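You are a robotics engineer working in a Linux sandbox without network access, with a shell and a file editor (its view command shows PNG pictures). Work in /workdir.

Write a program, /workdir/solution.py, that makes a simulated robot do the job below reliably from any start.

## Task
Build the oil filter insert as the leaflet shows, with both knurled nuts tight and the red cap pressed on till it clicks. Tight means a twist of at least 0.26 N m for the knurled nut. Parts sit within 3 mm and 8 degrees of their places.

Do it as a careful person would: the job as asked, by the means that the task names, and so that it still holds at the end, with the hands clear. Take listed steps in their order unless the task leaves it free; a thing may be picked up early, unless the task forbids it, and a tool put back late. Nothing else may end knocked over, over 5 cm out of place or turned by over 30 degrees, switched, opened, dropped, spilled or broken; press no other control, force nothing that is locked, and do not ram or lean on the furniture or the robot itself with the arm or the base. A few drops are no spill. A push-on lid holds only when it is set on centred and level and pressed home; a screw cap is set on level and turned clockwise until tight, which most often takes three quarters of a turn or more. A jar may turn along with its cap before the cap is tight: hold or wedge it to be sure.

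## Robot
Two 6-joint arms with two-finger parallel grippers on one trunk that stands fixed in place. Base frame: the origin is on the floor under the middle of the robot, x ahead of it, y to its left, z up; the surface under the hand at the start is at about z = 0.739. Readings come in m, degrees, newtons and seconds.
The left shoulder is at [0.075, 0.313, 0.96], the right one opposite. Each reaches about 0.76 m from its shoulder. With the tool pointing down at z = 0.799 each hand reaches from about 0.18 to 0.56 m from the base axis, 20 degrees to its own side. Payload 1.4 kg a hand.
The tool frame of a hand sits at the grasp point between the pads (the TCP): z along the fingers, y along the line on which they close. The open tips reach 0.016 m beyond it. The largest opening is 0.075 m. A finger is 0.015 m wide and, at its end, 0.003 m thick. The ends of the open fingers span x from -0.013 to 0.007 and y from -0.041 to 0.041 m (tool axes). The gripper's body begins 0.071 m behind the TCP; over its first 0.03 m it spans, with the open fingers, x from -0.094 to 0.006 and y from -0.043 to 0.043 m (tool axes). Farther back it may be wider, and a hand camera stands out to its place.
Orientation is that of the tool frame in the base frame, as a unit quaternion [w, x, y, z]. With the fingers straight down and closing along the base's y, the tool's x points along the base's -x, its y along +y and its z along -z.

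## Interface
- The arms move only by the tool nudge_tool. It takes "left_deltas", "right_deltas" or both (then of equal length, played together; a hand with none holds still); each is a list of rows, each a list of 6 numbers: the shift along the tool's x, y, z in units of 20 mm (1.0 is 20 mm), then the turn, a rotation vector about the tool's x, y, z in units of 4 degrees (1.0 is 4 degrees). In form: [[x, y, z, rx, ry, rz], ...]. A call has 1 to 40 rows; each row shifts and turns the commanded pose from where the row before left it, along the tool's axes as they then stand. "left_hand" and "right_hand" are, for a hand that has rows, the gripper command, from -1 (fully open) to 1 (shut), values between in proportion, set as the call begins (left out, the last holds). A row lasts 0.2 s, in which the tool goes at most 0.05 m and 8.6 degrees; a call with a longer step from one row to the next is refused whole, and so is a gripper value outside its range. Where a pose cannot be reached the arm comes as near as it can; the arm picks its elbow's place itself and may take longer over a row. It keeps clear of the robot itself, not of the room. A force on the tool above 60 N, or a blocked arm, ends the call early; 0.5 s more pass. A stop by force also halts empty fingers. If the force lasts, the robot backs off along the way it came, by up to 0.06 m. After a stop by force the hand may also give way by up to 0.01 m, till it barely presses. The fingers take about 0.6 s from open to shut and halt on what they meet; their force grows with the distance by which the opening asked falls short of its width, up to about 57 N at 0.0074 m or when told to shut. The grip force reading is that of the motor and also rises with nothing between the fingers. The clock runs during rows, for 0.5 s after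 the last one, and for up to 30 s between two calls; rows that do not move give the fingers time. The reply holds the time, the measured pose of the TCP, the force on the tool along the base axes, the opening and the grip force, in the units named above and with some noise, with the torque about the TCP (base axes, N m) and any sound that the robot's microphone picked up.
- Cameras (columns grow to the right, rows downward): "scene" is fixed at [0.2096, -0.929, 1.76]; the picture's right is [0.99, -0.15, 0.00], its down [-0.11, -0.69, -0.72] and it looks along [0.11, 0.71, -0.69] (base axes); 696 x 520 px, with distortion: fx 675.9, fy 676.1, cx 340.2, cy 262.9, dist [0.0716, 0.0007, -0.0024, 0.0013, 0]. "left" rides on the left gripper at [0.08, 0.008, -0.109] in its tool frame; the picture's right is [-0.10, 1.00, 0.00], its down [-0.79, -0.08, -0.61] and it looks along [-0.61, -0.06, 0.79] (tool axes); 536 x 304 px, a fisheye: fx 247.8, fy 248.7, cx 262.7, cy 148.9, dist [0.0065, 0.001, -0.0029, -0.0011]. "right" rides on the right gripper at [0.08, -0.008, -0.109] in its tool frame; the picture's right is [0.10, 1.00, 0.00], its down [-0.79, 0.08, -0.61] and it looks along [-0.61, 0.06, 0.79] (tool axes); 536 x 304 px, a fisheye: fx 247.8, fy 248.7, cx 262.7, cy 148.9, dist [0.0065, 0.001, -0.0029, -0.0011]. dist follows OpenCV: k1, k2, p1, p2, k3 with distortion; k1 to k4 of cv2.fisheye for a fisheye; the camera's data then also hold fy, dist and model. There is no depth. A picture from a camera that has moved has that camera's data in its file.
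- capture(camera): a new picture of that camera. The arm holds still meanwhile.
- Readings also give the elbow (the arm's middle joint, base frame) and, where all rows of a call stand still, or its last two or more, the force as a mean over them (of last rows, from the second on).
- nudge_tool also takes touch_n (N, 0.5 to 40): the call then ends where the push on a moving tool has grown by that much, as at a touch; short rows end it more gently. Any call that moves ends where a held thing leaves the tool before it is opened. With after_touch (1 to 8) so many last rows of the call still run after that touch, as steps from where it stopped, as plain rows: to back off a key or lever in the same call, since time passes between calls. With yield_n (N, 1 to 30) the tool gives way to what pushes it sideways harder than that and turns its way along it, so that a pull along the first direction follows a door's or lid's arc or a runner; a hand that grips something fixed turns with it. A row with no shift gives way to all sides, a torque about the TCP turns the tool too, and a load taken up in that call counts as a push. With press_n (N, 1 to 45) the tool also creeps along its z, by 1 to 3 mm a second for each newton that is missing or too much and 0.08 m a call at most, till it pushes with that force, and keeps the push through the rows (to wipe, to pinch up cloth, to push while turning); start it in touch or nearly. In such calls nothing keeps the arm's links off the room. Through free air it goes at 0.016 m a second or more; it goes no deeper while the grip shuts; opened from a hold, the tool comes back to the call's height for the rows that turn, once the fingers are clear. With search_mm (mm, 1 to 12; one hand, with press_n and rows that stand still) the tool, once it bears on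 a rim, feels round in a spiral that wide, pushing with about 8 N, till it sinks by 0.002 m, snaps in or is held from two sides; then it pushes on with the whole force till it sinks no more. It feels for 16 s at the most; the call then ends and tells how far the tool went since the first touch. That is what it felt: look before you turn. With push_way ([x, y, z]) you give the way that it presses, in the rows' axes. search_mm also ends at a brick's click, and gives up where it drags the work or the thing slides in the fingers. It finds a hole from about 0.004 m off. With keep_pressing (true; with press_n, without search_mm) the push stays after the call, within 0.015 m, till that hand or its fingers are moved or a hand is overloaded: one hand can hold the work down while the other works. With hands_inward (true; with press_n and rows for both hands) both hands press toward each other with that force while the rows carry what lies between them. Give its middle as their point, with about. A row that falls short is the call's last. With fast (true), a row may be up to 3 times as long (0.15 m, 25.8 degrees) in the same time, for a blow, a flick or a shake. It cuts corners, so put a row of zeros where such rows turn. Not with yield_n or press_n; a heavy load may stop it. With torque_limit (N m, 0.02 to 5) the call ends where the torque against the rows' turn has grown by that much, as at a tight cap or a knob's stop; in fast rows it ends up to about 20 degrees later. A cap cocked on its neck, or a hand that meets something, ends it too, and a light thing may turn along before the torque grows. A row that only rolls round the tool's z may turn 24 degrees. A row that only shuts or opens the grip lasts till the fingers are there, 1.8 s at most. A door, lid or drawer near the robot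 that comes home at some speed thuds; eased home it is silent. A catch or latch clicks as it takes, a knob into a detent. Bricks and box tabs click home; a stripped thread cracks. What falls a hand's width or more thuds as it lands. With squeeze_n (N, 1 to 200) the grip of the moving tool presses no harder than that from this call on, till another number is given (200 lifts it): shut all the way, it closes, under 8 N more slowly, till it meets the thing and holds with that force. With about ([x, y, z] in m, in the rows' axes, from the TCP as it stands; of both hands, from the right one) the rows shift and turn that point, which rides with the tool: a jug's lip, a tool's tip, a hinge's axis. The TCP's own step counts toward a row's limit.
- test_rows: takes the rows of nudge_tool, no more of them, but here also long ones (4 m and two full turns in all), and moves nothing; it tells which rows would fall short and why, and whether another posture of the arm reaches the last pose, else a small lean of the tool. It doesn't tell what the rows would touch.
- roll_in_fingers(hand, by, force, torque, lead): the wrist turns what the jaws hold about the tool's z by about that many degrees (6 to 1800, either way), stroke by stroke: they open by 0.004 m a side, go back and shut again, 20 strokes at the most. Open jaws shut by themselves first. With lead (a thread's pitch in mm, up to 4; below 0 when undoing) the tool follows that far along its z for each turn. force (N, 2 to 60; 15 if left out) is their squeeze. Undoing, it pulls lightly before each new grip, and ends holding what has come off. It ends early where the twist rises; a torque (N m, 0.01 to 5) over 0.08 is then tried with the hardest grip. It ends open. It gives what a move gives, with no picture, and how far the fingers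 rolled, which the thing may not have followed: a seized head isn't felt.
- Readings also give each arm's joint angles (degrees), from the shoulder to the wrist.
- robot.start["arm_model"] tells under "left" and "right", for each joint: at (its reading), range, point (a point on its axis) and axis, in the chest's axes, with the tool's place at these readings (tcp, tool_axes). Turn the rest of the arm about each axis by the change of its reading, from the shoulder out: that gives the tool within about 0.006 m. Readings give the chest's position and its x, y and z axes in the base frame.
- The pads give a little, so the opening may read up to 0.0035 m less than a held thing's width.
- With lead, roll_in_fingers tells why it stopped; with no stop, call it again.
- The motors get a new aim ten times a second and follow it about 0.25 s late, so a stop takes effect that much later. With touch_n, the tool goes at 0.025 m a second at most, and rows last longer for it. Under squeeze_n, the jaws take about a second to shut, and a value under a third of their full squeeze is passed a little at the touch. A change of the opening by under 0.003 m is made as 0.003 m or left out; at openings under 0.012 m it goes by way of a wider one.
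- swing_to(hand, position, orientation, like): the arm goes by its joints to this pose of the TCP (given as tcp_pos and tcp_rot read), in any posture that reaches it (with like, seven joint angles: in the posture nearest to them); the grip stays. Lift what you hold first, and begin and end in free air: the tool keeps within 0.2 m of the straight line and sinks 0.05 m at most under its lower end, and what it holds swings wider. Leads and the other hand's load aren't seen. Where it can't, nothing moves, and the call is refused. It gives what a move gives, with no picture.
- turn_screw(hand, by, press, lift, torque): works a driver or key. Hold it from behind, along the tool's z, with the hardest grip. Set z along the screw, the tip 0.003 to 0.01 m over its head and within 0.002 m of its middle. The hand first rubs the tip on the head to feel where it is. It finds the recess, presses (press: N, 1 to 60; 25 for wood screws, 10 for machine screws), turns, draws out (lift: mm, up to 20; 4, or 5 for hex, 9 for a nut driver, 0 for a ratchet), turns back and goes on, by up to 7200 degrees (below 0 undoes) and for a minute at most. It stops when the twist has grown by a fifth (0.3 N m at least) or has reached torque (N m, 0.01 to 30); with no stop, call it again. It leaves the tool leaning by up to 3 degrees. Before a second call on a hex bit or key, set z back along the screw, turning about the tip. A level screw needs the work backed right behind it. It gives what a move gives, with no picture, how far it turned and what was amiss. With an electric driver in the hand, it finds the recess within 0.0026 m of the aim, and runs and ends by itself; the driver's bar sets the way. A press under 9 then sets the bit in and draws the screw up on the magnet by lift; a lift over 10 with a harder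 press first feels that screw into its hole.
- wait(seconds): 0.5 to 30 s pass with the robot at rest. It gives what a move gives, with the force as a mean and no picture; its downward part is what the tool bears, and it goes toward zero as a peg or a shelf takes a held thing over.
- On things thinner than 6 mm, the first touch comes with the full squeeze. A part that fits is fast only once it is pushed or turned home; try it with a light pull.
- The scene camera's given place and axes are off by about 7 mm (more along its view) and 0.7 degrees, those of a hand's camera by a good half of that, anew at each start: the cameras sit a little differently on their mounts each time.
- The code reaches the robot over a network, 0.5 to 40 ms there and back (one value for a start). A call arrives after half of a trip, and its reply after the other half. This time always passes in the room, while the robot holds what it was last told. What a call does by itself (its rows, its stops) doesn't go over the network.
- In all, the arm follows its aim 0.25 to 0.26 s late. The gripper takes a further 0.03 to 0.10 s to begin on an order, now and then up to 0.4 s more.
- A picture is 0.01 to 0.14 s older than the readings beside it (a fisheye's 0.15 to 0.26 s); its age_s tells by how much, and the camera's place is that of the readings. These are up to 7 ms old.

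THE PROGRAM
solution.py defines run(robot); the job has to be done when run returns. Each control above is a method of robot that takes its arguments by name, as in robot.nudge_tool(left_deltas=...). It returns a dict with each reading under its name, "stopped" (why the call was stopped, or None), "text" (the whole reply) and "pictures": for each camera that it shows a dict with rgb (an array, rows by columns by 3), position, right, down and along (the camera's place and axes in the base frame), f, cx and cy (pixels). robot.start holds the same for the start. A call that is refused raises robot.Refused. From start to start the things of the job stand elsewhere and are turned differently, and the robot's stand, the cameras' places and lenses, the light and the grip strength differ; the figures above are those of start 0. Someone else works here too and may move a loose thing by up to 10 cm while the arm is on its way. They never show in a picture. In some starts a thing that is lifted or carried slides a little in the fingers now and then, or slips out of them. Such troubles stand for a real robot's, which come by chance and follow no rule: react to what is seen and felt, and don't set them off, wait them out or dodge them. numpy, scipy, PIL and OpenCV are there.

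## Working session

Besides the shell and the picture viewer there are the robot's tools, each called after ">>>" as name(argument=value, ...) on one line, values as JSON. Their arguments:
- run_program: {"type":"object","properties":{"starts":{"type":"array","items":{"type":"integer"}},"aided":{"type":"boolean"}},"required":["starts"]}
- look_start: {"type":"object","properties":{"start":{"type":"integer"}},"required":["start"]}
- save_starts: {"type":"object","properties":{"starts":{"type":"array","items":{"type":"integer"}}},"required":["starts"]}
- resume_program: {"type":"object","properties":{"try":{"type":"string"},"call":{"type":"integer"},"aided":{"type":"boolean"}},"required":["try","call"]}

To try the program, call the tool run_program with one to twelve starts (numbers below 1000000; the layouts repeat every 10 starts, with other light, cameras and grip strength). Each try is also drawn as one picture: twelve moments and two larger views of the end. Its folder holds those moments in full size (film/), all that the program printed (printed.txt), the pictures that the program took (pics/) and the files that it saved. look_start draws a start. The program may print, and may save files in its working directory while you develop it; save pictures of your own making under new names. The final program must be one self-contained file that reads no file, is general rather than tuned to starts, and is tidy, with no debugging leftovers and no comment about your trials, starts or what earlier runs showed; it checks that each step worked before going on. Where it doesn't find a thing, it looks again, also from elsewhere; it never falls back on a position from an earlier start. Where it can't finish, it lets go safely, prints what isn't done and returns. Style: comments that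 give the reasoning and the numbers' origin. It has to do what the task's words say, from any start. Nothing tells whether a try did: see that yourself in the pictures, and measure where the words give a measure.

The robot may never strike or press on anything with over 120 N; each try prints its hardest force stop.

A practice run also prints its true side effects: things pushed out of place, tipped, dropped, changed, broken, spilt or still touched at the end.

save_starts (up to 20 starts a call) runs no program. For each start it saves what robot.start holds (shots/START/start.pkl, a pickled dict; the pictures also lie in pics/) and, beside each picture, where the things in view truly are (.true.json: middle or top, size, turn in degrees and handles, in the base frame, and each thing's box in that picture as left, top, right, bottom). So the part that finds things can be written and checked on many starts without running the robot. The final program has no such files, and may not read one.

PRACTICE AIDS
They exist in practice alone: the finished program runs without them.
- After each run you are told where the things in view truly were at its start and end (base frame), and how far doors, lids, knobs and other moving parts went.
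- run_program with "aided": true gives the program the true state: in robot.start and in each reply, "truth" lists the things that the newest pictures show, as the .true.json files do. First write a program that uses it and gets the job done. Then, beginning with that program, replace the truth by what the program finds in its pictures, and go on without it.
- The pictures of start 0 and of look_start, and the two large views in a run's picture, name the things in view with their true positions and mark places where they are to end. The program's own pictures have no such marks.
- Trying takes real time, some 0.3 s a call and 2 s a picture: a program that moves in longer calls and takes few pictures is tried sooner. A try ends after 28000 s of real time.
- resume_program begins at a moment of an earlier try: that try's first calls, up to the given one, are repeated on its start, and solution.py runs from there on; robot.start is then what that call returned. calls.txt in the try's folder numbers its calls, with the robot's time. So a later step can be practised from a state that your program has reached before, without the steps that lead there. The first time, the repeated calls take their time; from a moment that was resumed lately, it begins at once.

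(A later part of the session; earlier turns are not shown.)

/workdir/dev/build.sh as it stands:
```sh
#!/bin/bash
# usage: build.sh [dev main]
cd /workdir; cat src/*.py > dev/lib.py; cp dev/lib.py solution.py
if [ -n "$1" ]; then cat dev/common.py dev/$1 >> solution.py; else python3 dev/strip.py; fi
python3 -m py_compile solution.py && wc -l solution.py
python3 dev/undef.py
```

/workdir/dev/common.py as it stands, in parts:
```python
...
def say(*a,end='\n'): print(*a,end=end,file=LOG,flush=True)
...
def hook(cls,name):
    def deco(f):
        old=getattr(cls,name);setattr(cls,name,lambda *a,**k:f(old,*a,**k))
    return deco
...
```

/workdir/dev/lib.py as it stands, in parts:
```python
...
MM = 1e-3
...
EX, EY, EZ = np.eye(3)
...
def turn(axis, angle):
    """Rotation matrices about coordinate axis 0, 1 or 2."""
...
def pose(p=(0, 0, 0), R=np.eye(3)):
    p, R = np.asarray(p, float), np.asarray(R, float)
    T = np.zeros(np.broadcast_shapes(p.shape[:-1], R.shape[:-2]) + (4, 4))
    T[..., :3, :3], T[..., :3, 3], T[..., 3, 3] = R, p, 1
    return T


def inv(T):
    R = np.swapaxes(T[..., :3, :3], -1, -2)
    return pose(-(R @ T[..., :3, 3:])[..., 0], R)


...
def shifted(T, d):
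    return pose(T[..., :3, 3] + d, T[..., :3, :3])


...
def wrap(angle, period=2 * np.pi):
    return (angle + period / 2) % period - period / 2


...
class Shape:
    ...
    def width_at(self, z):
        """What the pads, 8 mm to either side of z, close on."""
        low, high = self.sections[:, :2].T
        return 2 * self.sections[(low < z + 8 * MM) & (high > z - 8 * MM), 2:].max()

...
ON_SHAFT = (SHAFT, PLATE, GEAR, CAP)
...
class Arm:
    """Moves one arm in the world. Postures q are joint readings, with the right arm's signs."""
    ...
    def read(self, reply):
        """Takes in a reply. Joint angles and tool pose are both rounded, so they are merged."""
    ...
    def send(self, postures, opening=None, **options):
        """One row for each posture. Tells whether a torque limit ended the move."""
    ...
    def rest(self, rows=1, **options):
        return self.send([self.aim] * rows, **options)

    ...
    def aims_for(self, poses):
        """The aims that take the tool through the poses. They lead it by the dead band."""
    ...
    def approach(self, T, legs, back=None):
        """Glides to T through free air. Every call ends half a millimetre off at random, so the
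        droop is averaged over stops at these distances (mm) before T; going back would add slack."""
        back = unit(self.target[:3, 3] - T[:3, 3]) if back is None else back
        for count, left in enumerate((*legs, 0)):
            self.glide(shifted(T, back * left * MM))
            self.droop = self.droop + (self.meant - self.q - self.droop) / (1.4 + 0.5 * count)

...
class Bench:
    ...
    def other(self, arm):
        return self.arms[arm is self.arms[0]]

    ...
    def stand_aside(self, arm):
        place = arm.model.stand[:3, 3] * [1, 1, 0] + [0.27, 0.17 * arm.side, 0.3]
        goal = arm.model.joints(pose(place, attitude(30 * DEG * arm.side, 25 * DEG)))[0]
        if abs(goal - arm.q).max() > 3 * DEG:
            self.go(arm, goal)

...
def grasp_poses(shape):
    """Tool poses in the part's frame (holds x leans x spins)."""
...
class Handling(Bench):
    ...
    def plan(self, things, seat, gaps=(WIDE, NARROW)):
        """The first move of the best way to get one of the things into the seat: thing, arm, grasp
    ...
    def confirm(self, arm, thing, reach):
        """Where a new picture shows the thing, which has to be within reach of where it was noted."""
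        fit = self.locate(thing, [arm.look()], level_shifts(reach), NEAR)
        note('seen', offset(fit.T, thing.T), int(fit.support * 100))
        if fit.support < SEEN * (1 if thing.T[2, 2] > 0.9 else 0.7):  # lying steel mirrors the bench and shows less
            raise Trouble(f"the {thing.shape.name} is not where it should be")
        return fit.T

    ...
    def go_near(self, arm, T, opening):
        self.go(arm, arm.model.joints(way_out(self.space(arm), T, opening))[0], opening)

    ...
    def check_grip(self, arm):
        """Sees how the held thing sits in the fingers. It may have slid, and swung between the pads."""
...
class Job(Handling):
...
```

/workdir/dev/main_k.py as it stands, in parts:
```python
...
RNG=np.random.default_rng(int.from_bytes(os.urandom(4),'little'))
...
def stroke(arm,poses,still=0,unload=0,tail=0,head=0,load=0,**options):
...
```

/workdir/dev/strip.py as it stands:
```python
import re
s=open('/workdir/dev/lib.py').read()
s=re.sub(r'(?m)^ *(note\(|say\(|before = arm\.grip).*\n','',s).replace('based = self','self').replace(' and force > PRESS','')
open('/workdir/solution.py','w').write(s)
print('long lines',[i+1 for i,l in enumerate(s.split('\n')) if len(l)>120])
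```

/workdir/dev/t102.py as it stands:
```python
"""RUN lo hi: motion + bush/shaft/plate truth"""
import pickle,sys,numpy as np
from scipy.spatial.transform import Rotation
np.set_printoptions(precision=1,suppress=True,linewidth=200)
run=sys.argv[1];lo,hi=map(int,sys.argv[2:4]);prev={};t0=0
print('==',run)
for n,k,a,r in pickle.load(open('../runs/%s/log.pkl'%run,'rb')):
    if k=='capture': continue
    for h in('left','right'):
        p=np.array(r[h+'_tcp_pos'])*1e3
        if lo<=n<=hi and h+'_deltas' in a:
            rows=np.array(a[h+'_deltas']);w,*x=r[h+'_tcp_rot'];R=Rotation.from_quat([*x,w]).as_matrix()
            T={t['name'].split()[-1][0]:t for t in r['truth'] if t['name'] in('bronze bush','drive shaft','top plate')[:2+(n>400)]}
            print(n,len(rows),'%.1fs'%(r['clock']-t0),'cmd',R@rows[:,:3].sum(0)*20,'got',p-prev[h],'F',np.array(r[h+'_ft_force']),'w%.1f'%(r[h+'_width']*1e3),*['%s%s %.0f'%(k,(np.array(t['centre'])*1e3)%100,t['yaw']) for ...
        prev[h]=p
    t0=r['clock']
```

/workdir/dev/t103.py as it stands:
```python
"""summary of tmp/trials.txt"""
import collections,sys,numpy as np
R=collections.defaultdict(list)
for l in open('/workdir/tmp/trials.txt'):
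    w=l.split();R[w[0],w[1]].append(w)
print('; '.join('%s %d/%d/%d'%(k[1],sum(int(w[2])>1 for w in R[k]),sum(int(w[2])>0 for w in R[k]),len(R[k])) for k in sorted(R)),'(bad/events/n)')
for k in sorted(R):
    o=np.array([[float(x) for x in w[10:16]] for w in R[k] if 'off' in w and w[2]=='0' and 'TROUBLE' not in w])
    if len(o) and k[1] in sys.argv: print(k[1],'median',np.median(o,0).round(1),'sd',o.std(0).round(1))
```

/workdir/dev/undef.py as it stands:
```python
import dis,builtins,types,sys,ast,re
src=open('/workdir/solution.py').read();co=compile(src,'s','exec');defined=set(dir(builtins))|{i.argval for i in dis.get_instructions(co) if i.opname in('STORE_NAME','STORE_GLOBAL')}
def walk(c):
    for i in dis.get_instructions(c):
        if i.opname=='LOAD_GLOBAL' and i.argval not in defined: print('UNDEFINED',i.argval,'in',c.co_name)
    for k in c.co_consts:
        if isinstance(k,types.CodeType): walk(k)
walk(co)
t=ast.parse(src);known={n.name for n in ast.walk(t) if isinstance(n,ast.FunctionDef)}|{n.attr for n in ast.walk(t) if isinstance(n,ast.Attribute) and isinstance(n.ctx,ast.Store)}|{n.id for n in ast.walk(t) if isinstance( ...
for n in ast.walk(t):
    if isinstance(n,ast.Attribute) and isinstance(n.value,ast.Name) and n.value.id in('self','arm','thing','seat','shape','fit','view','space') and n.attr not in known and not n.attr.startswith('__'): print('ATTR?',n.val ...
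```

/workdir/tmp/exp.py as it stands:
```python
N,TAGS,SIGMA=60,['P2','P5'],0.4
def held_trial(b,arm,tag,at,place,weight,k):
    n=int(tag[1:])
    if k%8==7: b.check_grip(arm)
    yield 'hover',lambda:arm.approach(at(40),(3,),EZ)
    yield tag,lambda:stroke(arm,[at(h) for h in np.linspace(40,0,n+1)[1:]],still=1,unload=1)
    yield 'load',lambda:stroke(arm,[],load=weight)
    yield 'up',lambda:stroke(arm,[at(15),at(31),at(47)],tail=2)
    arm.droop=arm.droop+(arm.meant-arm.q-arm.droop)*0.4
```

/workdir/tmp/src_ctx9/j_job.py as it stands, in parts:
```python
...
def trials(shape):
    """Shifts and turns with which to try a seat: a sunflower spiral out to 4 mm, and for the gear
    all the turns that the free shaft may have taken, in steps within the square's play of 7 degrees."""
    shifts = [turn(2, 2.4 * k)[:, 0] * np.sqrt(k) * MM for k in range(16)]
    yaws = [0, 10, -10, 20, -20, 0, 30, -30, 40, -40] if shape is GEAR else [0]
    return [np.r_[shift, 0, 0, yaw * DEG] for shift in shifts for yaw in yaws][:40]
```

```bash
cd /workdir && cat tmp/trials.txt | cut -c1-120; cd dev; python3 t102.py 069_start77 566 576 | cut -c1-190;  python3 t102.py 059_start77 520 524 | cut -c1-190; cd ..; cat >> dev/main_k.py <<'EOF'
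Job.look_around=lambda *a:None
EOF
dev/build.sh main_k.py >/dev/null; sed -i "s/\['P2','P5'\]/['P2']/" tmp/exp.py
```

```text
top hover 0 b0.0 s0.0 xyz 0.0 0.0 -0.0 off 0.8 0.4 39.6 0.0 -0.1 -0.1
top P5 0 b0.0 s0.0 xyz 0.0 0.0 -0.0 off -1.4 -0.6 -1.1 -0.1 0.2 -0.0
top load 0 b0.0 s0.0 xyz 0.0 0.0 -0.0 off -0.2 -0.4 1.0 -0.0 -0.1 -0.3
top up 0 b0.0 s0.0 xyz 0.0 0.0 -0.0 off 1.5 -0.8 48.0 0.1 -0.3 -0.1
top hover 0 b0.0 s0.0 xyz 0.0 0.0 -0.0 off 0.1 0.2 41.4 -0.1 -0.1 -0.1
top P5 3 b134.0 s95.0 xyz 350.0 -582.0 161.0 TROUBLE the top plate slipped out of the fingers
== 069_start77
568 8 2.3s cmd [ -1.9  -0.  -41.1] got [  0.8   0.5 -43.2] F [ 0.8  0.7 -3.4] w35.3 b[24. 93. 81.] 30 s[24. 93. 50.] -84 p[24. 92. 33.] 96  
569 4 1.3s cmd [-0.9  2.1  5.9] got [-0.1  1.7  0.6] F [ 2.9  2.4 -3.2] w35.3 b[24. 93. 81.] 30 s[24. 93. 50.] -84 p[25. 94. 33.] 96  
570 7 1.9s cmd [-12.8  -9.7 -70.2] got [ -2.3   0.1 -40.8] F [ 0.1 -0.9  0.9] w35.3 b[24. 93. 81.] 30 s[24. 93. 50.] -84 p[23. 93. 95.] 96  
571 1 0.8s cmd [ 9.2  6.6 25.3] got [ 1.8 -0.5  2.2] F [-6.7 -7.6 -4.2] w35.3 b[24. 93. 81.] 30 s[24. 93. 50.] -84 p[24. 93. 95.] 96  
572 5 1.5s cmd [ 5.3 -3.  55.2] got [ 2.8 -2.5 46.9] F [ 0.6  1.9 -3.7] w35.3 b[24. 93. 81.] 30 s[24. 93. 50.] -84 p[25. 94. 41.] 96  
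573 4 1.3s cmd [ -5.    4.4 -12.5] got [-4.6  2.5 -6. ] F [-1.4 -2.  -2.7] w35.3 b[24. 93. 81.] 30 s[24. 93. 50.] -84 p[22. 93. 36.] 96  
574 4 1.4s cmd [ 1.6 -1.1 -1.9] got [ 1.4  0.3 -0.5] F [ 1.7  1.4 -1.7] w35.3 b[24. 93. 81.] 30 s[24. 93. 50.] -84 p[24. 94. 35.] 96  
575 7 1.7s cmd [ -5.5  -4.1 -66.6] got [9.9 7.6 4.5] F [-3.2 -4.3 -2.7] w0.0 b[70. 22. 78.] -104 s[20. 40.  8.] 11 p[68. 20. 72.] -96 stopped in row 6 ( thud, thud, thud, thud
== 059_start77
520 4 1.4s cmd [ 1.1 -1.9 -8. ] got [ 1.1 -1.7 -1.6] F [-2.2 -2.4 -2.9] w35.3 b[24. 93. 81.] 30 s[24. 93. 50.] -84 p[23. 93. 35.] 96  
521 4 1.3s cmd [-0.5  1.3 -2.5] got [ 0.2  1.9 -1.9] F [-1.5 -1.7 -2. ] w35.3 b[24. 93. 81.] 30 s[24. 93. 50.] -84 p[23. 95. 33.] 97  
522 5 1.5s cmd [  0.9  -2.  -12. ] got [  0.7  -1.  -10.9] F [ 0.5 -0.1 -1.4] w35.3 b[24. 93. 81.] 30 s[24. 93. 50.] -84 p[23. 94. 22.] 96  
523 6 1.8s cmd [ -1.6   0.8 -28.1] got [  1.6   0.1 -20.3] F [-0.5 -0.3  0.1] w35.3 b[26. 95. 98.] 3 s[25. 95. 67.] -103 p[24. 94.  4.] 96  
524 4 1.3s cmd [-0.1  0.4  0.7] got [-0.4  0.4  0. ] F [-0.1  1.4 -0.3] w35.3 b[26. 95. 98.] 3 s[25. 95. 67.] -103 p[24. 94.  4.] 96  
```

>>> resume_program(try="059_start77", call=503, aided=true)

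```text
start 77: the program ran to its end; ended at 974 s after 21 calls; force stops 0; side effects: cf top is still touched; picture: runs/070_start77/film.png
truly, at the start (base frame, m): filter candle middle [0.372, 0.3, 0.815], turned -92.0 degrees; filter candle middle [0.428, 0.298, 0.815], turned -92.0 degrees; filter candle middle [0.37, 0.244, 0.815], turned -92.0 degrees; filter candle middle [0.426, 0.242, 0.815], turned -92.0 degrees; filter candle middle [0.489, -0.063, 0.815], turned -73.0 degrees; filter candle middle [0.543, -0.047, 0.815], turned -73.0 degrees; filter candle middle [0.506, -0.117, 0.815], turned -73.0 degrees; filter candle middle [0.56, -0.1, 0.815], turned -73.0 degrees; distance tube middle [0.535, 0.511, 0.825], turned -84.0 degrees; distance tube middle [0.547, 0.396, 0.825], turned -84.0 degrees; bronze bush middle [0.33, 0.011, 0.758], turned 0.0 degrees; drive shaft middle [0.541, 0.454, 0.83], turned -84.0 degrees; top plate middle [0.496, -0.264, 0.754], turned 108.0 degrees; gear wheel middle [0.347, -0.24, 0.75], turned 151.0 degrees; retaining cap middle [0.577, 0.26, 0.751], turned 59.0 degrees; knurled nut middle [0.427, -0.043, 0.751], turned 101.0 degrees
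truly, at the end (base frame, m): filter candle middle [0.583, 0.081, 0.831], turned -109.0 degrees; filter candle middle [0.484, 0.138, 0.831], turned -69.0 degrees; filter candle middle [0.578, 0.118, 0.831], turned -126.0 degrees; filter candle middle [0.553, 0.145, 0.831], turned -104.0 degrees; filter candle middle [0.493, 0.041, 0.831], turned -11.0 degrees; filter candle middle [0.469, 0.069, 0.831], turned -42.0 degrees; filter candle middle [0.465, 0.106, 0.831], turned -49.0 degrees; distance tube middle [0.53, 0.033, 0.833], turned -125.0 degrees; distance tube middle [0.518, 0.153, 0.833], turned -84.0 degrees; bronze bush middle [0.524, 0.093, 0.785], turned 18.0 degrees; drive shaft middle [0.524, 0.094, 0.861], turned -119.0 degrees; top plate middle [0.523, 0.094, 0.903], turned 96.0 degrees; gear wheel middle [0.347, -0.24, 0.75], turned 151.0 degrees; retaining cap middle [0.577, 0.26, 0.751], turned 59.0 degrees; knurled nut middle [0.427, -0.043, 0.751], turned 101.0 degrees; knurled nut middle [0.367, -0.107, 0.751], turned 96.0 degrees
```

```bash
cd /workdir && python3 dev/t103.py hover P2 P5; grep -v -E "^\S+ \S+ 0 " tmp/trials.txt | cut -c1-150; awk '$2~/^P/ && $13+0>4' tmp/trials.txt | head
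```

```text
P2 0/0/1; P5 1/1/2; hover 0/0/3; load 1/1/2; up 0/0/1 (bad/events/n)
P2 median [-0.9  0.1 -0.8 -0.1  0.1 -0.3] sd [0. 0. 0. 0. 0. 0.]
P5 median [-1.4 -0.6 -1.1 -0.1  0.2  0. ] sd [0. 0. 0. 0. 0. 0.]
hover median [ 0.1  0.2 39.6  0.  -0.1 -0.1] sd [0.5 0.5 1.6 0.  0.1 0. ]
top P5 3 b134.0 s95.0 xyz 350.0 -582.0 161.0 TROUBLE the top plate slipped out of the fingers
top load 3 b5.0 s25.0 xyz 0.0 1.0 6.0 off 2.2 1.9 8.0 0.4 -1.1 0.0
```

```bash
cd /workdir && cat > tmp/exp.py <<'EOF'
N,TAGS,SIGMA=40,['P'],0.4
def held_trial(b,arm,tag,at,place,weight,k):
    if k%8==7: b.check_grip(arm)
    def wiggle(h):
        a=RNG.uniform(0,6.28);stroke(arm,[shifted(at(h),turn(2,a)[:,0]*s*MM) for s in(1.5,-1.5,0)])
    yield 'hover',lambda:arm.approach(at(40),(3,),EZ)
    yield 'D40-30',lambda:stroke(arm,[at(30)])
    yield 'W30',lambda:wiggle(30)
    yield 'D30-18',lambda:stroke(arm,[at(18)])
    yield 'W18',lambda:wiggle(18)
    yield 'D18-4',lambda:stroke(arm,[at(4)])
    yield 'up',lambda:stroke(arm,[at(18),at(32),at(46)],tail=2)
    arm.droop=arm.droop+(arm.meant-arm.q-arm.droop)*0.4
EOF
```

```text
(no output)
```

>>> resume_program(try="059_start77", call=503, aided=true)

```text
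start 77: the program ran to its end; ended at 973 s after 20 calls; force stops 0; side effects: cf top is still touched; cf shaft does not stay where it was left; cf top does not stay where it was left; picture: runs/071_start77/film.png
truly, at the start (base frame, m): filter candle middle [0.372, 0.3, 0.815], turned -92.0 degrees; filter candle middle [0.428, 0.298, 0.815], turned -92.0 degrees; filter candle middle [0.37, 0.244, 0.815], turned -92.0 degrees; filter candle middle [0.426, 0.242, 0.815], turned -92.0 degrees; filter candle middle [0.489, -0.063, 0.815], turned -73.0 degrees; filter candle middle [0.543, -0.047, 0.815], turned -73.0 degrees; filter candle middle [0.506, -0.117, 0.815], turned -73.0 degrees; filter candle middle [0.56, -0.1, 0.815], turned -73.0 degrees; distance tube middle [0.535, 0.511, 0.825], turned -84.0 degrees; distance tube middle [0.547, 0.396, 0.825], turned -84.0 degrees; bronze bush middle [0.33, 0.011, 0.758], turned 0.0 degrees; drive shaft middle [0.541, 0.454, 0.83], turned -84.0 degrees; top plate middle [0.496, -0.264, 0.754], turned 108.0 degrees; gear wheel middle [0.347, -0.24, 0.75], turned 151.0 degrees; retaining cap middle [0.577, 0.26, 0.751], turned 59.0 degrees; knurled nut middle [0.427, -0.043, 0.751], turned 101.0 degrees
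truly, at the end (base frame, m): filter candle middle [0.583, 0.081, 0.831], turned -109.0 degrees; filter candle middle [0.484, 0.138, 0.831], turned -69.0 degrees; filter candle middle [0.578, 0.117, 0.831], turned -129.0 degrees; filter candle middle [0.553, 0.145, 0.831], turned -104.0 degrees; filter candle middle [0.494, 0.042, 0.831], turned -90.0 degrees; filter candle middle [0.468, 0.069, 0.831], turned -42.0 degrees; filter candle middle [0.564, 0.049, 0.831], turned -64.0 degrees; filter candle middle [0.465, 0.106, 0.831], turned -49.0 degrees; distance tube middle [0.53, 0.033, 0.833], turned -125.0 degrees; distance tube middle [0.518, 0.153, 0.833], turned -84.0 degrees; bronze bush middle [0.525, 0.091, 0.791], turned 15.0 degrees; drive shaft middle [0.538, 0.071, 0.856], turned -156.0 degrees; top plate middle [0.538, 0.1, 0.946], turned 70.0 degrees; gear wheel middle [0.347, -0.24, 0.75], turned 151.0 degrees; retaining cap middle [0.577, 0.26, 0.751], turned 59.0 degrees; knurled nut middle [0.427, -0.043, 0.751], turned 101.0 degrees
```

>>> resume_program(try="059_start77", call=503, aided=true)

```text
start 77: the program ran to its end; ended at 975 s after 23 calls; force stops 0; side effects: cf top is still touched; picture: runs/072_start77/film.png
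truly, at the start (base frame, m): filter candle middle [0.372, 0.3, 0.815], turned -92.0 degrees; filter candle middle [0.428, 0.298, 0.815], turned -92.0 degrees; filter candle middle [0.37, 0.244, 0.815], turned -92.0 degrees; filter candle middle [0.426, 0.242, 0.815], turned -92.0 degrees; filter candle middle [0.489, -0.063, 0.815], turned -73.0 degrees; filter candle middle [0.543, -0.047, 0.815], turned -73.0 degrees; filter candle middle [0.506, -0.117, 0.815], turned -73.0 degrees; filter candle middle [0.56, -0.1, 0.815], turned -73.0 degrees; distance tube middle [0.535, 0.511, 0.825], turned -84.0 degrees; distance tube middle [0.547, 0.396, 0.825], turned -84.0 degrees; bronze bush middle [0.33, 0.011, 0.758], turned 0.0 degrees; drive shaft middle [0.541, 0.454, 0.83], turned -84.0 degrees; top plate middle [0.496, -0.264, 0.754], turned 108.0 degrees; gear wheel middle [0.347, -0.24, 0.75], turned 151.0 degrees; retaining cap middle [0.577, 0.26, 0.751], turned 59.0 degrees; knurled nut middle [0.427, -0.043, 0.751], turned 101.0 degrees
truly, at the end (base frame, m): filter candle middle [0.583, 0.081, 0.831], turned -109.0 degrees; filter candle middle [0.484, 0.138, 0.831], turned -69.0 degrees; filter candle middle [0.578, 0.118, 0.831], turned -126.0 degrees; filter candle middle [0.553, 0.145, 0.831], turned -104.0 degrees; filter candle middle [0.493, 0.042, 0.831], turned -64.0 degrees; filter candle middle [0.468, 0.069, 0.831], turned -42.0 degrees; filter candle middle [0.564, 0.049, 0.831], turned -64.0 degrees; filter candle middle [0.465, 0.106, 0.831], turned -49.0 degrees; distance tube middle [0.53, 0.033, 0.833], turned -125.0 degrees; distance tube middle [0.518, 0.153, 0.833], turned -84.0 degrees; bronze bush middle [0.52, 0.085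, 0.798], turned -114.0 degrees; drive shaft middle [0.525, 0.09, 0.867], turned -18.0 degrees; top plate middle [0.529, 0.093, 0.932], turned 95.0 degrees; gear wheel middle [0.347, -0.24, 0.75], turned 151.0 degrees; retaining cap middle [0.577, 0.26, 0.751], turned 59.0 degrees; knurled nut middle [0.427, -0.043, 0.751], turned 101.0 degrees
```

>>> resume_program(try="059_start77", call=503, aided=true)

```text
start 77: the program ran to its end; ended at 971 s after 18 calls; force stops 0; side effects: cf candle does not stay where it was left; picture: runs/073_start77/film.png
truly, at the start (base frame, m): filter candle middle [0.372, 0.3, 0.815], turned -92.0 degrees; filter candle middle [0.428, 0.298, 0.815], turned -92.0 degrees; filter candle middle [0.37, 0.244, 0.815], turned -92.0 degrees; filter candle middle [0.426, 0.242, 0.815], turned -92.0 degrees; filter candle middle [0.489, -0.063, 0.815], turned -73.0 degrees; filter candle middle [0.543, -0.047, 0.815], turned -73.0 degrees; filter candle middle [0.506, -0.117, 0.815], turned -73.0 degrees; filter candle middle [0.56, -0.1, 0.815], turned -73.0 degrees; distance tube middle [0.535, 0.511, 0.825], turned -84.0 degrees; distance tube middle [0.547, 0.396, 0.825], turned -84.0 degrees; bronze bush middle [0.33, 0.011, 0.758], turned 0.0 degrees; drive shaft middle [0.541, 0.454, 0.83], turned -84.0 degrees; top plate middle [0.496, -0.264, 0.754], turned 108.0 degrees; gear wheel middle [0.347, -0.24, 0.75], turned 151.0 degrees; retaining cap middle [0.577, 0.26, 0.751], turned 59.0 degrees; knurled nut middle [0.427, -0.043, 0.751], turned 101.0 degrees
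truly, at the end (base frame, m): filter candle middle [0.582, 0.08, 0.831], turned -125.0 degrees; filter candle middle [0.484, 0.138, 0.831], turned -69.0 degrees; filter candle middle [0.578, 0.118, 0.831], turned -126.0 degrees; filter candle middle [0.553, 0.145, 0.831], turned -104.0 degrees; filter candle middle [0.493, 0.042, 0.831], turned -64.0 degrees; filter candle middle [0.468, 0.069, 0.831], turned -42.0 degrees; filter candle middle [0.564, 0.049, 0.831], turned -64.0 degrees; filter candle middle [0.465, 0.106, 0.831], turned -49.0 degrees; distance tube middle [0.53, 0.033, 0.833], turned -125.0 degrees; distance tube middle [0.518, 0.153, 0.833], turned -84.0 degrees; bronze bush middle [0.522, 0.095, 0.79], turned -37.0 degrees; drive shaft middle [0.559, 0.082, 0.849], turned -4.0 degrees; top plate middle [0.665, -0.067, 0.754], turned 102.0 degrees; gear wheel middle [0.347, -0.24, 0.75], turned 151.0 degrees; retaining cap middle [0.577, 0.26, 0.751], turned 59.0 degrees; knurled nut middle [0.427, -0.043, 0.751], turned 101.0 degrees
```

```bash
cd /workdir && python3 dev/t103.py; grep -v -E "^\S+ \S+ 0 " tmp/trials.txt | cut -c1-150 | tail -n +3
```

```text
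D30-18 0/0/2; D40-30 0/1/3; P2 0/0/1; P5 1/1/2; W18 2/2/2; W30 1/1/3; hover 0/0/6; load 1/1/2; up 0/0/1 (bad/events/n)
top W18 3 b15.0 s72.0 xyz 13.0 -20.0 -4.0 off 14.0 5.8 53.0 2.3 -5.3 -0.7
top W18 3 b144.0 s66.0 xyz 5.0 5.0 -0.0 off 4.3 1.7 36.5 1.0 -1.4 -0.1
top D40-30 1 b2.0 s28.0 xyz 0.0 1.0 8.0 off 1.3 0.8 30.6 0.2 -0.5 -0.1
top W30 3 b65.0 s52.0 xyz 37.0 -13.0 -10.0 TROUBLE the top plate slipped out of the fingers
```

```bash
cd /workdir
cat > dev/main_l.py <<'EOF'
import os
RNG=np.random.default_rng(int.from_bytes(os.urandom(4),'little'))
STATE={};X=open('/workdir/tmp/trials.txt','a');LAST=[None,None]
def state(arm):
    STATE.update({t['name']:t for t in arm.reply['truth']});b,s=STATE['bronze bush'],STATE['drive shaft']
    return np.r_[(np.array(s['centre'])-b['centre'])*1e3-[0,0,69],b['yaw'],s['yaw'],np.array(b['centre'])*1e3]
def mark(arm,tag,extra='',spin=6):
    s=state(arm)
    if LAST[0] is None: LAST[:]=s,s
    d=abs(wrap(s[3:5]-LAST[0][3:5],360));ev=d[0]>4 or d[1]>spin;bad=abs(s[7]-LAST[1][7])>2 or np.hypot(*s[:2])>9
    print('x',tag,int(ev)+2*bad,'b%.1f s%.1f'%tuple(d),'xyz %.0f %.0f %.0f'%tuple(s[:3]),'yaws %.0f %.0f'%tuple(s[3:5]),extra,file=X,flush=True);LAST[0]=s
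    if bad: raise KeyboardInterrupt
def quick(arm,poses,**o): arm.send(arm.aims_for(poses),**o)
exec(open('/workdir/tmp/exp.py').read())
@hook(Job,'build')
def _(old,b):
    try: experiment(b)
    except Trouble as e: mark(max(b.arms,key=lambda a:a.reply['clock']),'trouble',str(e)[:90])
    raise KeyboardInterrupt
EOF
cat > tmp/exp.py <<'EOF'
def around(b,shaft):
    _,arm,index,_=b.plan([shaft],shaft);sh=shaft.shape
    T=shaft.T@grasp_poses(sh)[index];w=sh.width_at(sh.holds[index[0]]);say('grasp',index,w)
    b.stand_aside(b.other(arm));b.go_near(arm,T,w+13*MM);seen=b.confirm(arm,shaft,3*MM);T=seen@inv(shaft.T)@T
    arm.approach(T,(14,5));return arm,T,w
def rock(arm,T,w,count,tag):
    mark(arm,'start');arm.rest(2,opening=w+4*MM);mark(arm,'narrow','w %.1f'%(arm.width*1e3));a=(arm.width-w)/2+1.2*MM
    for k in range(count):
        quick(arm,[T@pose(s*a*EY) for s in(1,-1,0)]);mark(arm,tag,spin=12)
def experiment(b):
    arm,T,w=around(b,b.seats[1]);rock(arm,T,w,40,'rock')
EOF
mv tmp/trials.txt tmp/trials_4.txt; dev/build.sh main_l.py >/dev/null
```

```text
(no output)
```

>>> resume_program(try="059_start77", call=503, aided=true)

```text
start 77: the program ran to its end; ended at 1007 s after 48 calls; force stops 0; side effects: none; picture: runs/074_start77/film.png
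truly, at the start (base frame, m): filter candle middle [0.372, 0.3, 0.815], turned -92.0 degrees; filter candle middle [0.428, 0.298, 0.815], turned -92.0 degrees; filter candle middle [0.37, 0.244, 0.815], turned -92.0 degrees; filter candle middle [0.426, 0.242, 0.815], turned -92.0 degrees; filter candle middle [0.489, -0.063, 0.815], turned -73.0 degrees; filter candle middle [0.543, -0.047, 0.815], turned -73.0 degrees; filter candle middle [0.506, -0.117, 0.815], turned -73.0 degrees; filter candle middle [0.56, -0.1, 0.815], turned -73.0 degrees; distance tube middle [0.535, 0.511, 0.825], turned -84.0 degrees; distance tube middle [0.547, 0.396, 0.825], turned -84.0 degrees; bronze bush middle [0.33, 0.011, 0.758], turned 0.0 degrees; drive shaft middle [0.541, 0.454, 0.83], turned -84.0 degrees; top plate middle [0.496, -0.264, 0.754], turned 108.0 degrees; gear wheel middle [0.347, -0.24, 0.75], turned 151.0 degrees; retaining cap middle [0.577, 0.26, 0.751], turned 59.0 degrees; knurled nut middle [0.427, -0.043, 0.751], turned 101.0 degrees
truly, at the end (base frame, m): filter candle middle [0.583, 0.081, 0.831], turned -109.0 degrees; filter candle middle [0.484, 0.138, 0.831], turned -69.0 degrees; filter candle middle [0.578, 0.118, 0.831], turned -126.0 degrees; filter candle middle [0.553, 0.145, 0.831], turned -104.0 degrees; filter candle middle [0.493, 0.042, 0.831], turned -64.0 degrees; filter candle middle [0.468, 0.069, 0.831], turned -42.0 degrees; filter candle middle [0.564, 0.049, 0.831], turned -64.0 degrees; filter candle middle [0.465, 0.106, 0.831], turned -49.0 degrees; distance tube middle [0.53, 0.033, 0.833], turned -125.0 degrees; distance tube middle [0.518, 0.153, 0.833], turned -84.0 degrees; bronze bush middle [0.524, 0.093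, 0.781], turned 30.0 degrees; drive shaft middle [0.524, 0.093, 0.85], turned -84.0 degrees; top plate middle [0.496, -0.264, 0.754], turned 108.0 degrees; gear wheel middle [0.347, -0.24, 0.75], turned 151.0 degrees; retaining cap middle [0.577, 0.26, 0.751], turned 59.0 degrees; knurled nut middle [0.427, -0.043, 0.751], turned 101.0 degrees
```

```bash
cd /workdir && python3 dev/t103.py; cat runs/074*/log.txt; head -8 tmp/trials.txt; tail -4 tmp/trials.txt
```

```text
narrow 0/0/1; rock 0/0/40; start 0/0/1 (bad/events/n)
grasp (np.int64(1), np.int64(40), np.int64(43)) 0.018000000000000002
 seen -0.7,-0.0,0.3 71x start 0 b0.0 s0.0 xyz 0 0 -0 yaws 30 -84 
x narrow 0 b0.0 s0.0 xyz 0 0 -0 yaws 30 -84 w 22.4
x rock 0 b0.0 s0.0 xyz 0 0 -0 yaws 30 -84 
x rock 0 b0.0 s0.0 xyz 0 0 -0 yaws 30 -84 
x rock 0 b0.0 s0.0 xyz 0 0 -0 yaws 30 -84 
x rock 0 b0.0 s0.0 xyz 0 0 -0 yaws 30 -84 
x rock 0 b0.0 s0.0 xyz 0 0 -0 yaws 30 -84 
x rock 0 b0.0 s0.0 xyz 0 0 -0 yaws 30 -84 
x rock 0 b0.0 s0.0 xyz 0 0 -0 yaws 30 -84 
x rock 0 b0.0 s0.0 xyz 0 0 -0 yaws 30 -84 
x rock 0 b0.0 s0.0 xyz 0 0 -0 yaws 30 -84 
x rock 0 b0.0 s0.0 xyz 0 0 -0 yaws 30 -84 
```

```bash
cd /workdir; ls; ls src dev | head -150; wc -l src/*; cat tmp/resume.txt; cat dev/build.sh
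```

```text
__pycache__
dev
pics
runs
shots
solution.py
src
start0
tmp
dev:
__pycache__
build.sh
bundle.py
cases.py
ck.py
common.py
devbot.py
e1.py
ed.py
errfit.py
ev.py
fake.py
fing.py
fit1.py
fit2.py
fit3.py
kin.py
lg.py
lib.py
logs.py
main_a.py
main_b.py
main_c.py
main_close.py
main_d.py
main_e.py
main_f.py
main_g.py
main_h.py
main_i.py
main_j.py
main_k.py
main_l.py
main_survey.py
mc.py
mont.py
plot.py
rec.py
show.py
stocks.py
stray.py
stray2.py
strip.py
supports.py
sv.py
t1.py
t10.py
t100.py
t101.py
t102.py
t103.py
t104.py
t105.py
t106.py
t107.py
t11.py
t12.py
t13.py
t14.py
t15.py
t16.py
t17.py
t18.py
t19.py
t2.py
t20.py
t21.py
t22.py
t23.py
t24.py
t25.py
t26.py
t27.py
t28.py
t29.py
t3.py
t30.py
t31.py
t32.py
t33.py
t34.py
t35.py
t36.py
t37.py
t38.py
t39.py
t4.py
t40.py
t41.py
t42.py
t43.py
t44.py
t45.py
t46.py
t47.py
t48.py
t49.py
t5.py
t50.py
t51.py
t52.py
t53.py
t54.py
t55.sh
t56.py
t57.py
t58.py
t59.py
t6.py
t60.py
t61.py
t62.py
t63.py
t64.py
t65.py
t66.py
t67.py
t68.py
t69.py
t7.py
t70.py
t71.py
t72.py
t73.py
t74.py
t75.py
t76.py
t77.py
t78.py
t79.py
t8.py
t80.py
t81.py
t82.py
t83.py
t84.py
t85.py
t86.py
t87.py
t88.py
t89.py
t9.py
t90.py
t91.py
t92.py
t93.py
texts.py
undef.py

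   179 src/a_basics.py
   277 src/b_vision.py
   213 src/c_parts.py
    49 src/d_hand.py
   118 src/e_model.py
   224 src/f_arm.py
   118 src/g_space.py
   101 src/h_a_search.py
   414 src/h_bench.py
    82 src/i_plan.py
   254 src/j_job.py
   166 src/k_job.py
  2195 total
059_start77/ck503
#!/bin/bash
# usage: build.sh [dev main]
cd /workdir; cat src/*.py > dev/lib.py; cp dev/lib.py solution.py
if [ -n "$1" ]; then cat dev/common.py dev/$1 >> solution.py; else python3 dev/strip.py; fi
python3 -m py_compile solution.py && wc -l solution.py
python3 dev/undef.py
```

```bash
cd /workdir; cat src/j_job.py
```

```text
# ---------------------------------------------------------------- moving parts

class Handling(Bench):
    """Takes a part from where it is and sets it in a place."""

    def __init__(self, robot):
        super().__init__(robot)
        self.tried = []  # the tool's pose at each grasp so far; where a second is needed, another is better

    def plan(self, things, seat, gaps=(WIDE, NARROW)):
        """The first move of the best way to get one of the things into the seat: thing, arm, grasp
        index and place. Where no grasp suits both ends, it is set down and taken anew in between."""
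        def rate(thing, gap=gaps[0]):
            tools = thing.T @ grasp_poses(thing.shape)
            stale = sum(0.5 * np.exp(-((tools - T) ** 2 @ [4, 4, 4, 3000]).sum(-1)) for T in self.tried)
            return [stale + rate_grasps(Space(arm, self.posts(arm, [thing])), thing, gap) for arm in self.arms]

        def best_move(taking):
            moves = [(np.inf,)]
            for place, (onward, leaving) in goals.items():
                for arm, *costs in zip(self.arms, taking, leaving):
                    cost, index = best_grasp(seat.shape, *costs)
                    moves.append((cost + onward, arm, index, place))
            return min(moves, key=lambda move: move[0])

        starts, goals, stops = {thing: rate(thing) for thing in things}, {seat: (0, rate(seat, gaps[1]))}, None
        for _ in range(4):
            thing = min(starts, key=lambda thing: best_move(starts[thing])[0])
            cost, *move = best_move(starts[thing])
            if cost < np.inf:
                return thing, *move
            stops = stops or {stop: rate(stop) for stop in self.stopovers(thing)}
            goals = {stop: (best_move(costs)[0], costs) for stop, costs in stops.items()}
        if PINCH in gaps:
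            raise Trouble(f"no hand can bring a {seat.shape.name} to its place")
        return self.plan(things, seat, (PINCH, PINCH))

    def roomy_spots(self):
        """The spot with the most room in each third of the bench's near half."""
        spots = grid(np.arange(-0.18, 0.02, 0.01), np.arange(-0.39, 0.39, 0.01), [0.0]).reshape(-1, 3, 26, 3)
        posts = np.vstack([t.shape.posts(t.T) for t in self.standing()])
        return [third[post_gaps(third, np.array([60 * MM]), posts).min(1).argmax(), 0]
                for third in spots.swapaxes(0, 1).reshape(3, -1, 1, 3)]

    def stopovers(self, thing):
        """Free places for a thing: empty slots, and every steady way of resting on the roomy spots."""
        shape = thing.shape
        # So near the bench the hand tips by 85 degrees at most; from 102 a part falls onto its side by itself.
        rests = shape.rests + [shape.resting(102 * DEG)] * bool(thing.T[2, 2] < -0.9)
        places = [Thing(shape, upright(spot, yaw) @ rest) for spot in self.roomy_spots() for rest in rests
                  for yaw in np.arange(0, 360, 45 if abs(rest[2, 2]) < 0.9 or shape.period else 360) * DEG]
        return ([slot for slot in self.slots if slot.shape is shape and slot not in self.things]
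                + [place for place in places if place.middle[2] < 30 * MM and self.elbow_room(place) > 12 * MM])

    def confirm(self, arm, thing, reach):
        """Where a new picture shows the thing, which has to be within reach of where it was noted."""
        fit = self.locate(thing, [arm.look()], level_shifts(reach), NEAR)
        note('seen', offset(fit.T, thing.T), int(fit.support * 100))
        if fit.support < SEEN * (1 if thing.T[2, 2] > 0.9 else 0.7):  # lying steel mirrors the bench and shows less
            raise Trouble(f"the {thing.shape.name} is not where it should be")
        return fit.T

    def grasp(self, arm, thing, index):
        """Shuts the fingers on a thing where it is."""
        shape = thing.shape
        grasp, width = grasp_poses(shape)[index], shape.width_at(shape.holds[index[0]])
        self.tried.append(thing.T @ grasp)
        self.stand_aside(self.other(arm))
        room = self.space(arm, [thing]).gaps(arm.model.joints(thing.T @ grasp[None])[0], width)[0, :-3].min()
        self.go_near(arm, thing.T @ grasp, width + 2 * np.clip(room, PINCH, WIDE))
        thing.T = self.confirm(arm, thing, 8 * MM)
        arm.approach(thing.T @ grasp, (14, 5))
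        note('at', offset(arm.tool, thing.T @ grasp))
        if norm(offset(arm.tool, thing.T @ grasp)[:3]) > 4.5 * MM:
            raise Trouble(f"something keeps the hand from the {shape.name}")
        arm.rest(6, opening=0)
        if abs(arm.width + 1.2 * MM - width) > 3 * MM:  # the pads give by about 1.2 mm
            raise Trouble(f"the fingers missed the {shape.name}")
        arm.held, arm.grip = thing, inv(arm.tool) @ thing.T
        arm.grip[1, 3] -= point(arm.grip, grasp[2, 3] * EZ)[1]  # the fingers centre what they hold

    def go_near(self, arm, T, opening):
        self.go(arm, arm.model.joints(way_out(self.space(arm), T, opening))[0], opening)

    def lift(self, arm, place, step, spare=FREE):
        """Raises the held thing straight up till a picture shows that it is free of the place."""
        level = place.place[2] + place.depth + spare
        if arm.load <= 0:
            arm.bear(WEIGHTS[arm.held.shape])
        for _ in range(4):
            arm.glide(shifted(arm.target, max(level + 3 * MM - arm.carried[2, 3], 0) * EZ), step)
            self.check_grip(arm)
            if arm.carried[2, 3] > level - 3 * MM:
                return
        raise Trouble(f"the {arm.held.shape.name} does not come free")

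    def check_grip(self, arm):
        """Sees how the held thing sits in the fingers. It may have slid, and swung between the pads."""
        view = arm.look()
        based = self.sight_base(arm, view)
        shape, columns = arm.held.shape, self.columns([arm.held])
        pivot = pose(inv(arm.grip)[:3, 3])
        outline = lambda view, T: shape.outline(view, T @ inv(pivot), columns)
        prior = belief([MM, 0.7 * MM, MM], np.array([0.7, 1.2, 0.7]) * DEG, arm.tool[:3, :3])
        expected = arm.carried @ pivot
        fit = Fit([view], outline, expected, prior)
        for swings in ([0], np.arange(-15, 16, 1.5)):
            slide, swing = grid(np.arange(-min(shape.height / 2, 65 * MM), 12 * MM, 0.7 * MM), swings).T
            poses = pose(expected[:3, 3] + np.outer(slide, expected[:3, 2]),
                         arm.tool[:3, :3] @ turn(1, swing * DEG) @ arm.grip[:3, :3])
            other = Fit([view], outline, best_pose([view], outline, expected, poses)[0], prior)
            fit = other if other.support > fit.support + 0.05 else fit
        before = arm.grip
        note('grip', offset(inv(arm.tool) @ fit.T @ inv(pivot), before), int(fit.support * 100), 'B' * based)
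        if fit.support < 0.85 * SEEN:  # the dark fingers and their shadow swallow some of its edges
            raise Trouble(f"the {shape.name} does not sit right in the fingers")
        arm.grip = inv(arm.tool) @ fit.T @ inv(pivot)

    def put(self, arm, place):
        """Sets the held thing in its place. Where it does not enter, it is tried on a spiral out to 4 mm."""
        for k in range(10):
            goal = self.line_up(arm, place, turn(2, 2.4 * k)[:, 0] * np.sqrt(k) * 1.3 * MM)
            try:
                seated = self.lower(arm, goal, place)
                if seated and (arm.load or place.shape not in ON_SHAFT):
                    self.settle(arm, goal)
            except Trouble:
                if arm.held:
                    self.lift(arm, place, BRISK, 30 * MM)  # what is under it may have been jolted up
                raise
            if seated:
                self.things.remove(arm.held)
                self.things.append(place)
                place.T, arm.held = pose(place.place, goal[:3, :3]), place
                return
            self.lift(arm, place, BRISK)
        raise Trouble(f"the {place.shape.name} does not go in")

    def line_up(self, arm, place, shift):
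        """Brings the held thing over its place, and anew if pictures from there call for another pose."""
        for _ in range(3):
            goal, noted = self.bring(arm, shifted(place.T, shift), place.depth), place.T
            planned = goal @ inv(arm.grip)
            self.check_grip(arm)
            if place.shape is GEAR and place in self.seats:
                self.sight_square(arm.look())
            goal = moved(goal, offset(place.T, noted))
            change = offset(goal @ inv(arm.grip), planned)
            if norm(change[:3]) < 3 * MM and norm(change[3:]) < 2.5 * DEG:
                break
        return goal

    def bring(self, arm, T, depth):
        """Carries the held thing to above T, or a like pose that suits the hand better; returns that."""
        shape = arm.held.shape
        goals = T @ pose(R=turn(2, np.arange(0, 2 * np.pi - 1e-6, shape.period or 5 * DEG)))
        tools = goals @ inv(arm.grip)
        space = Space(arm, self.posts(arm), loaded=False)
        cost = rate_poses(space, tools, depth + FREE, arm.width + 2 * NARROW, 3 * MM)
        if cost.min() == np.inf:
            raise Trouble(f"the {shape.name} is held so that it cannot be set in")
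        # It arrives as high as the arm reaches, in case it has slid on the way.
        q, room = arm.model.joints(shifted(tools[cost.argmin()], np.outer(depth + FREE + np.arange(0, 25, 4) * MM, EZ)))
        self.go(arm, q[room >= min(room[0], 2 * DEG)][-1])
        return goals[cost.argmin()]

    def lower(self, arm, goal, place):
        """Lets the held thing down to goal, and tells if it got there. A short first stride shows
        whether it enters, but the plate, which jostles the shaft all the way, goes down in one."""
        above = lambda height: shifted(goal, height * EZ) @ inv(arm.grip)
        level = lambda: arm.carried[2, 3] - goal[2, 3]
        arm.approach(above(place.mouth + 4 * MM), ((place.depth - place.mouth) / MM + 6, 4, 2), EZ)
        note('hover', offset(arm.carried, goal))
        weight, aimed = arm.load, 0 if place.shape is PLATE else place.mouth - 9 * MM
        while True:
            expected = max(min(level() - 6 * MM, place.mouth - 4 * MM), 3 * MM)
            if aimed > 4 * MM:
                arm.glide(above(aimed))
            else:
                arm.land(above(0))
                arm.load = weight * (level() > 3 * MM)
            if level() > expected:
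                # A light push helps it over a chamfer or past friction, but not past a flat rim.
                note('caught', offset(arm.carried, goal))
                arm.glide(above(level() - 2 * MM), BRISK)
                arm.bear(weight - 3, 2)
                arm.load = weight
            if not 3 * MM < level() <= expected:
                break
            aimed = level() - 2 * BRISK
        if 4 * MM < level() < place.mouth - 4 * MM:
            self.check_grip(arm)  # it may have slid down ahead of the fingers
        note('end', offset(arm.carried, goal))
        return level() < 6 * MM  # no seat has a ledge that low

    def settle(self, arm, goal):
        """Takes all strain off the held thing and sets it straight: a tall one that is let go a
        degree off plumb rocks and may jump out."""
        if arm.load:
            arm.bear(0, 2)
        aim = pose(arm.carried[:3, 3] - MM * EZ, goal[:3, :3])
        arm.glide(aim @ inv(arm.grip), BRISK)
        for _ in range(5):
            askew = np.cross(arm.carried[:3, 2], goal[:3, 2])
            say(' askew %.2f' % (norm(askew) / DEG), end='')
            if norm(askew) * arm.held.shape.height < 0.6 * MM:
                break
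            aim = moved(aim, np.r_[0, 0, 0, 0.7 * askew])
            arm.glide(aim @ inv(arm.grip))

    def let_go(self, arm):
        """Lets the held thing go, and sees that it stays in its place, or how it comes to lie on the bench."""
        thing, arm.held = arm.held, None
        self.withdraw(arm)
        if thing.depth:
            self.confirm(arm, thing, 2 * MM)
        elif not self.examine(thing):
            raise Trouble(f"the {thing.shape.name} has rolled off")

    def withdraw(self, arm):
        """Opens the fingers, if they are shut, and takes the hand a little way off."""
        if arm.load:
            arm.bear(0, 3)
        if arm.opening == 0:
            arm.rest(4, opening=min(arm.width + 2 * NARROW + 2 * MM, OPEN))
        arm.glide(way_out(self.space(arm), arm.tool, arm.opening))

    def set_aside(self, arm):
        """Lets the held thing down on a roomy spot just as it hangs. It has to be looked for anew."""
        stand = arm.model.stand[:3, 3]
        spot = min(self.roomy_spots(), key=lambda spot: abs(spot[1] - stand[1]))
        T = pose(spot, attitude(np.arctan2(spot[1] - stand[1], spot[0] - stand[0]), 20 * DEG))
        centres, radii = arm.balls(arm.model.joints(T)[0], arm.width)
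        T = shifted(T, -(centres[:, 2] - radii).min() * EZ)
        self.go(arm, arm.model.joints(shifted(T, 30 * MM * EZ))[0])
        arm.glide(T, 4 * MM)
        self.things.remove(arm.held)
        arm.held = None
        self.withdraw(arm)

    def free_hands(self):
        """Puts back what a hand holds, and takes both hands off the work."""
        for arm in self.arms:
            if arm.held:
                with contextlib.suppress(Trouble):
                    if arm.held not in self.seats:
                        self.put(arm, arm.held)
                    self.let_go(arm)
            if arm.held:
                self.set_aside(arm)
            elif self.space(arm).clearance(arm.q, arm.width) < 8 * MM:
                self.withdraw(arm)
```

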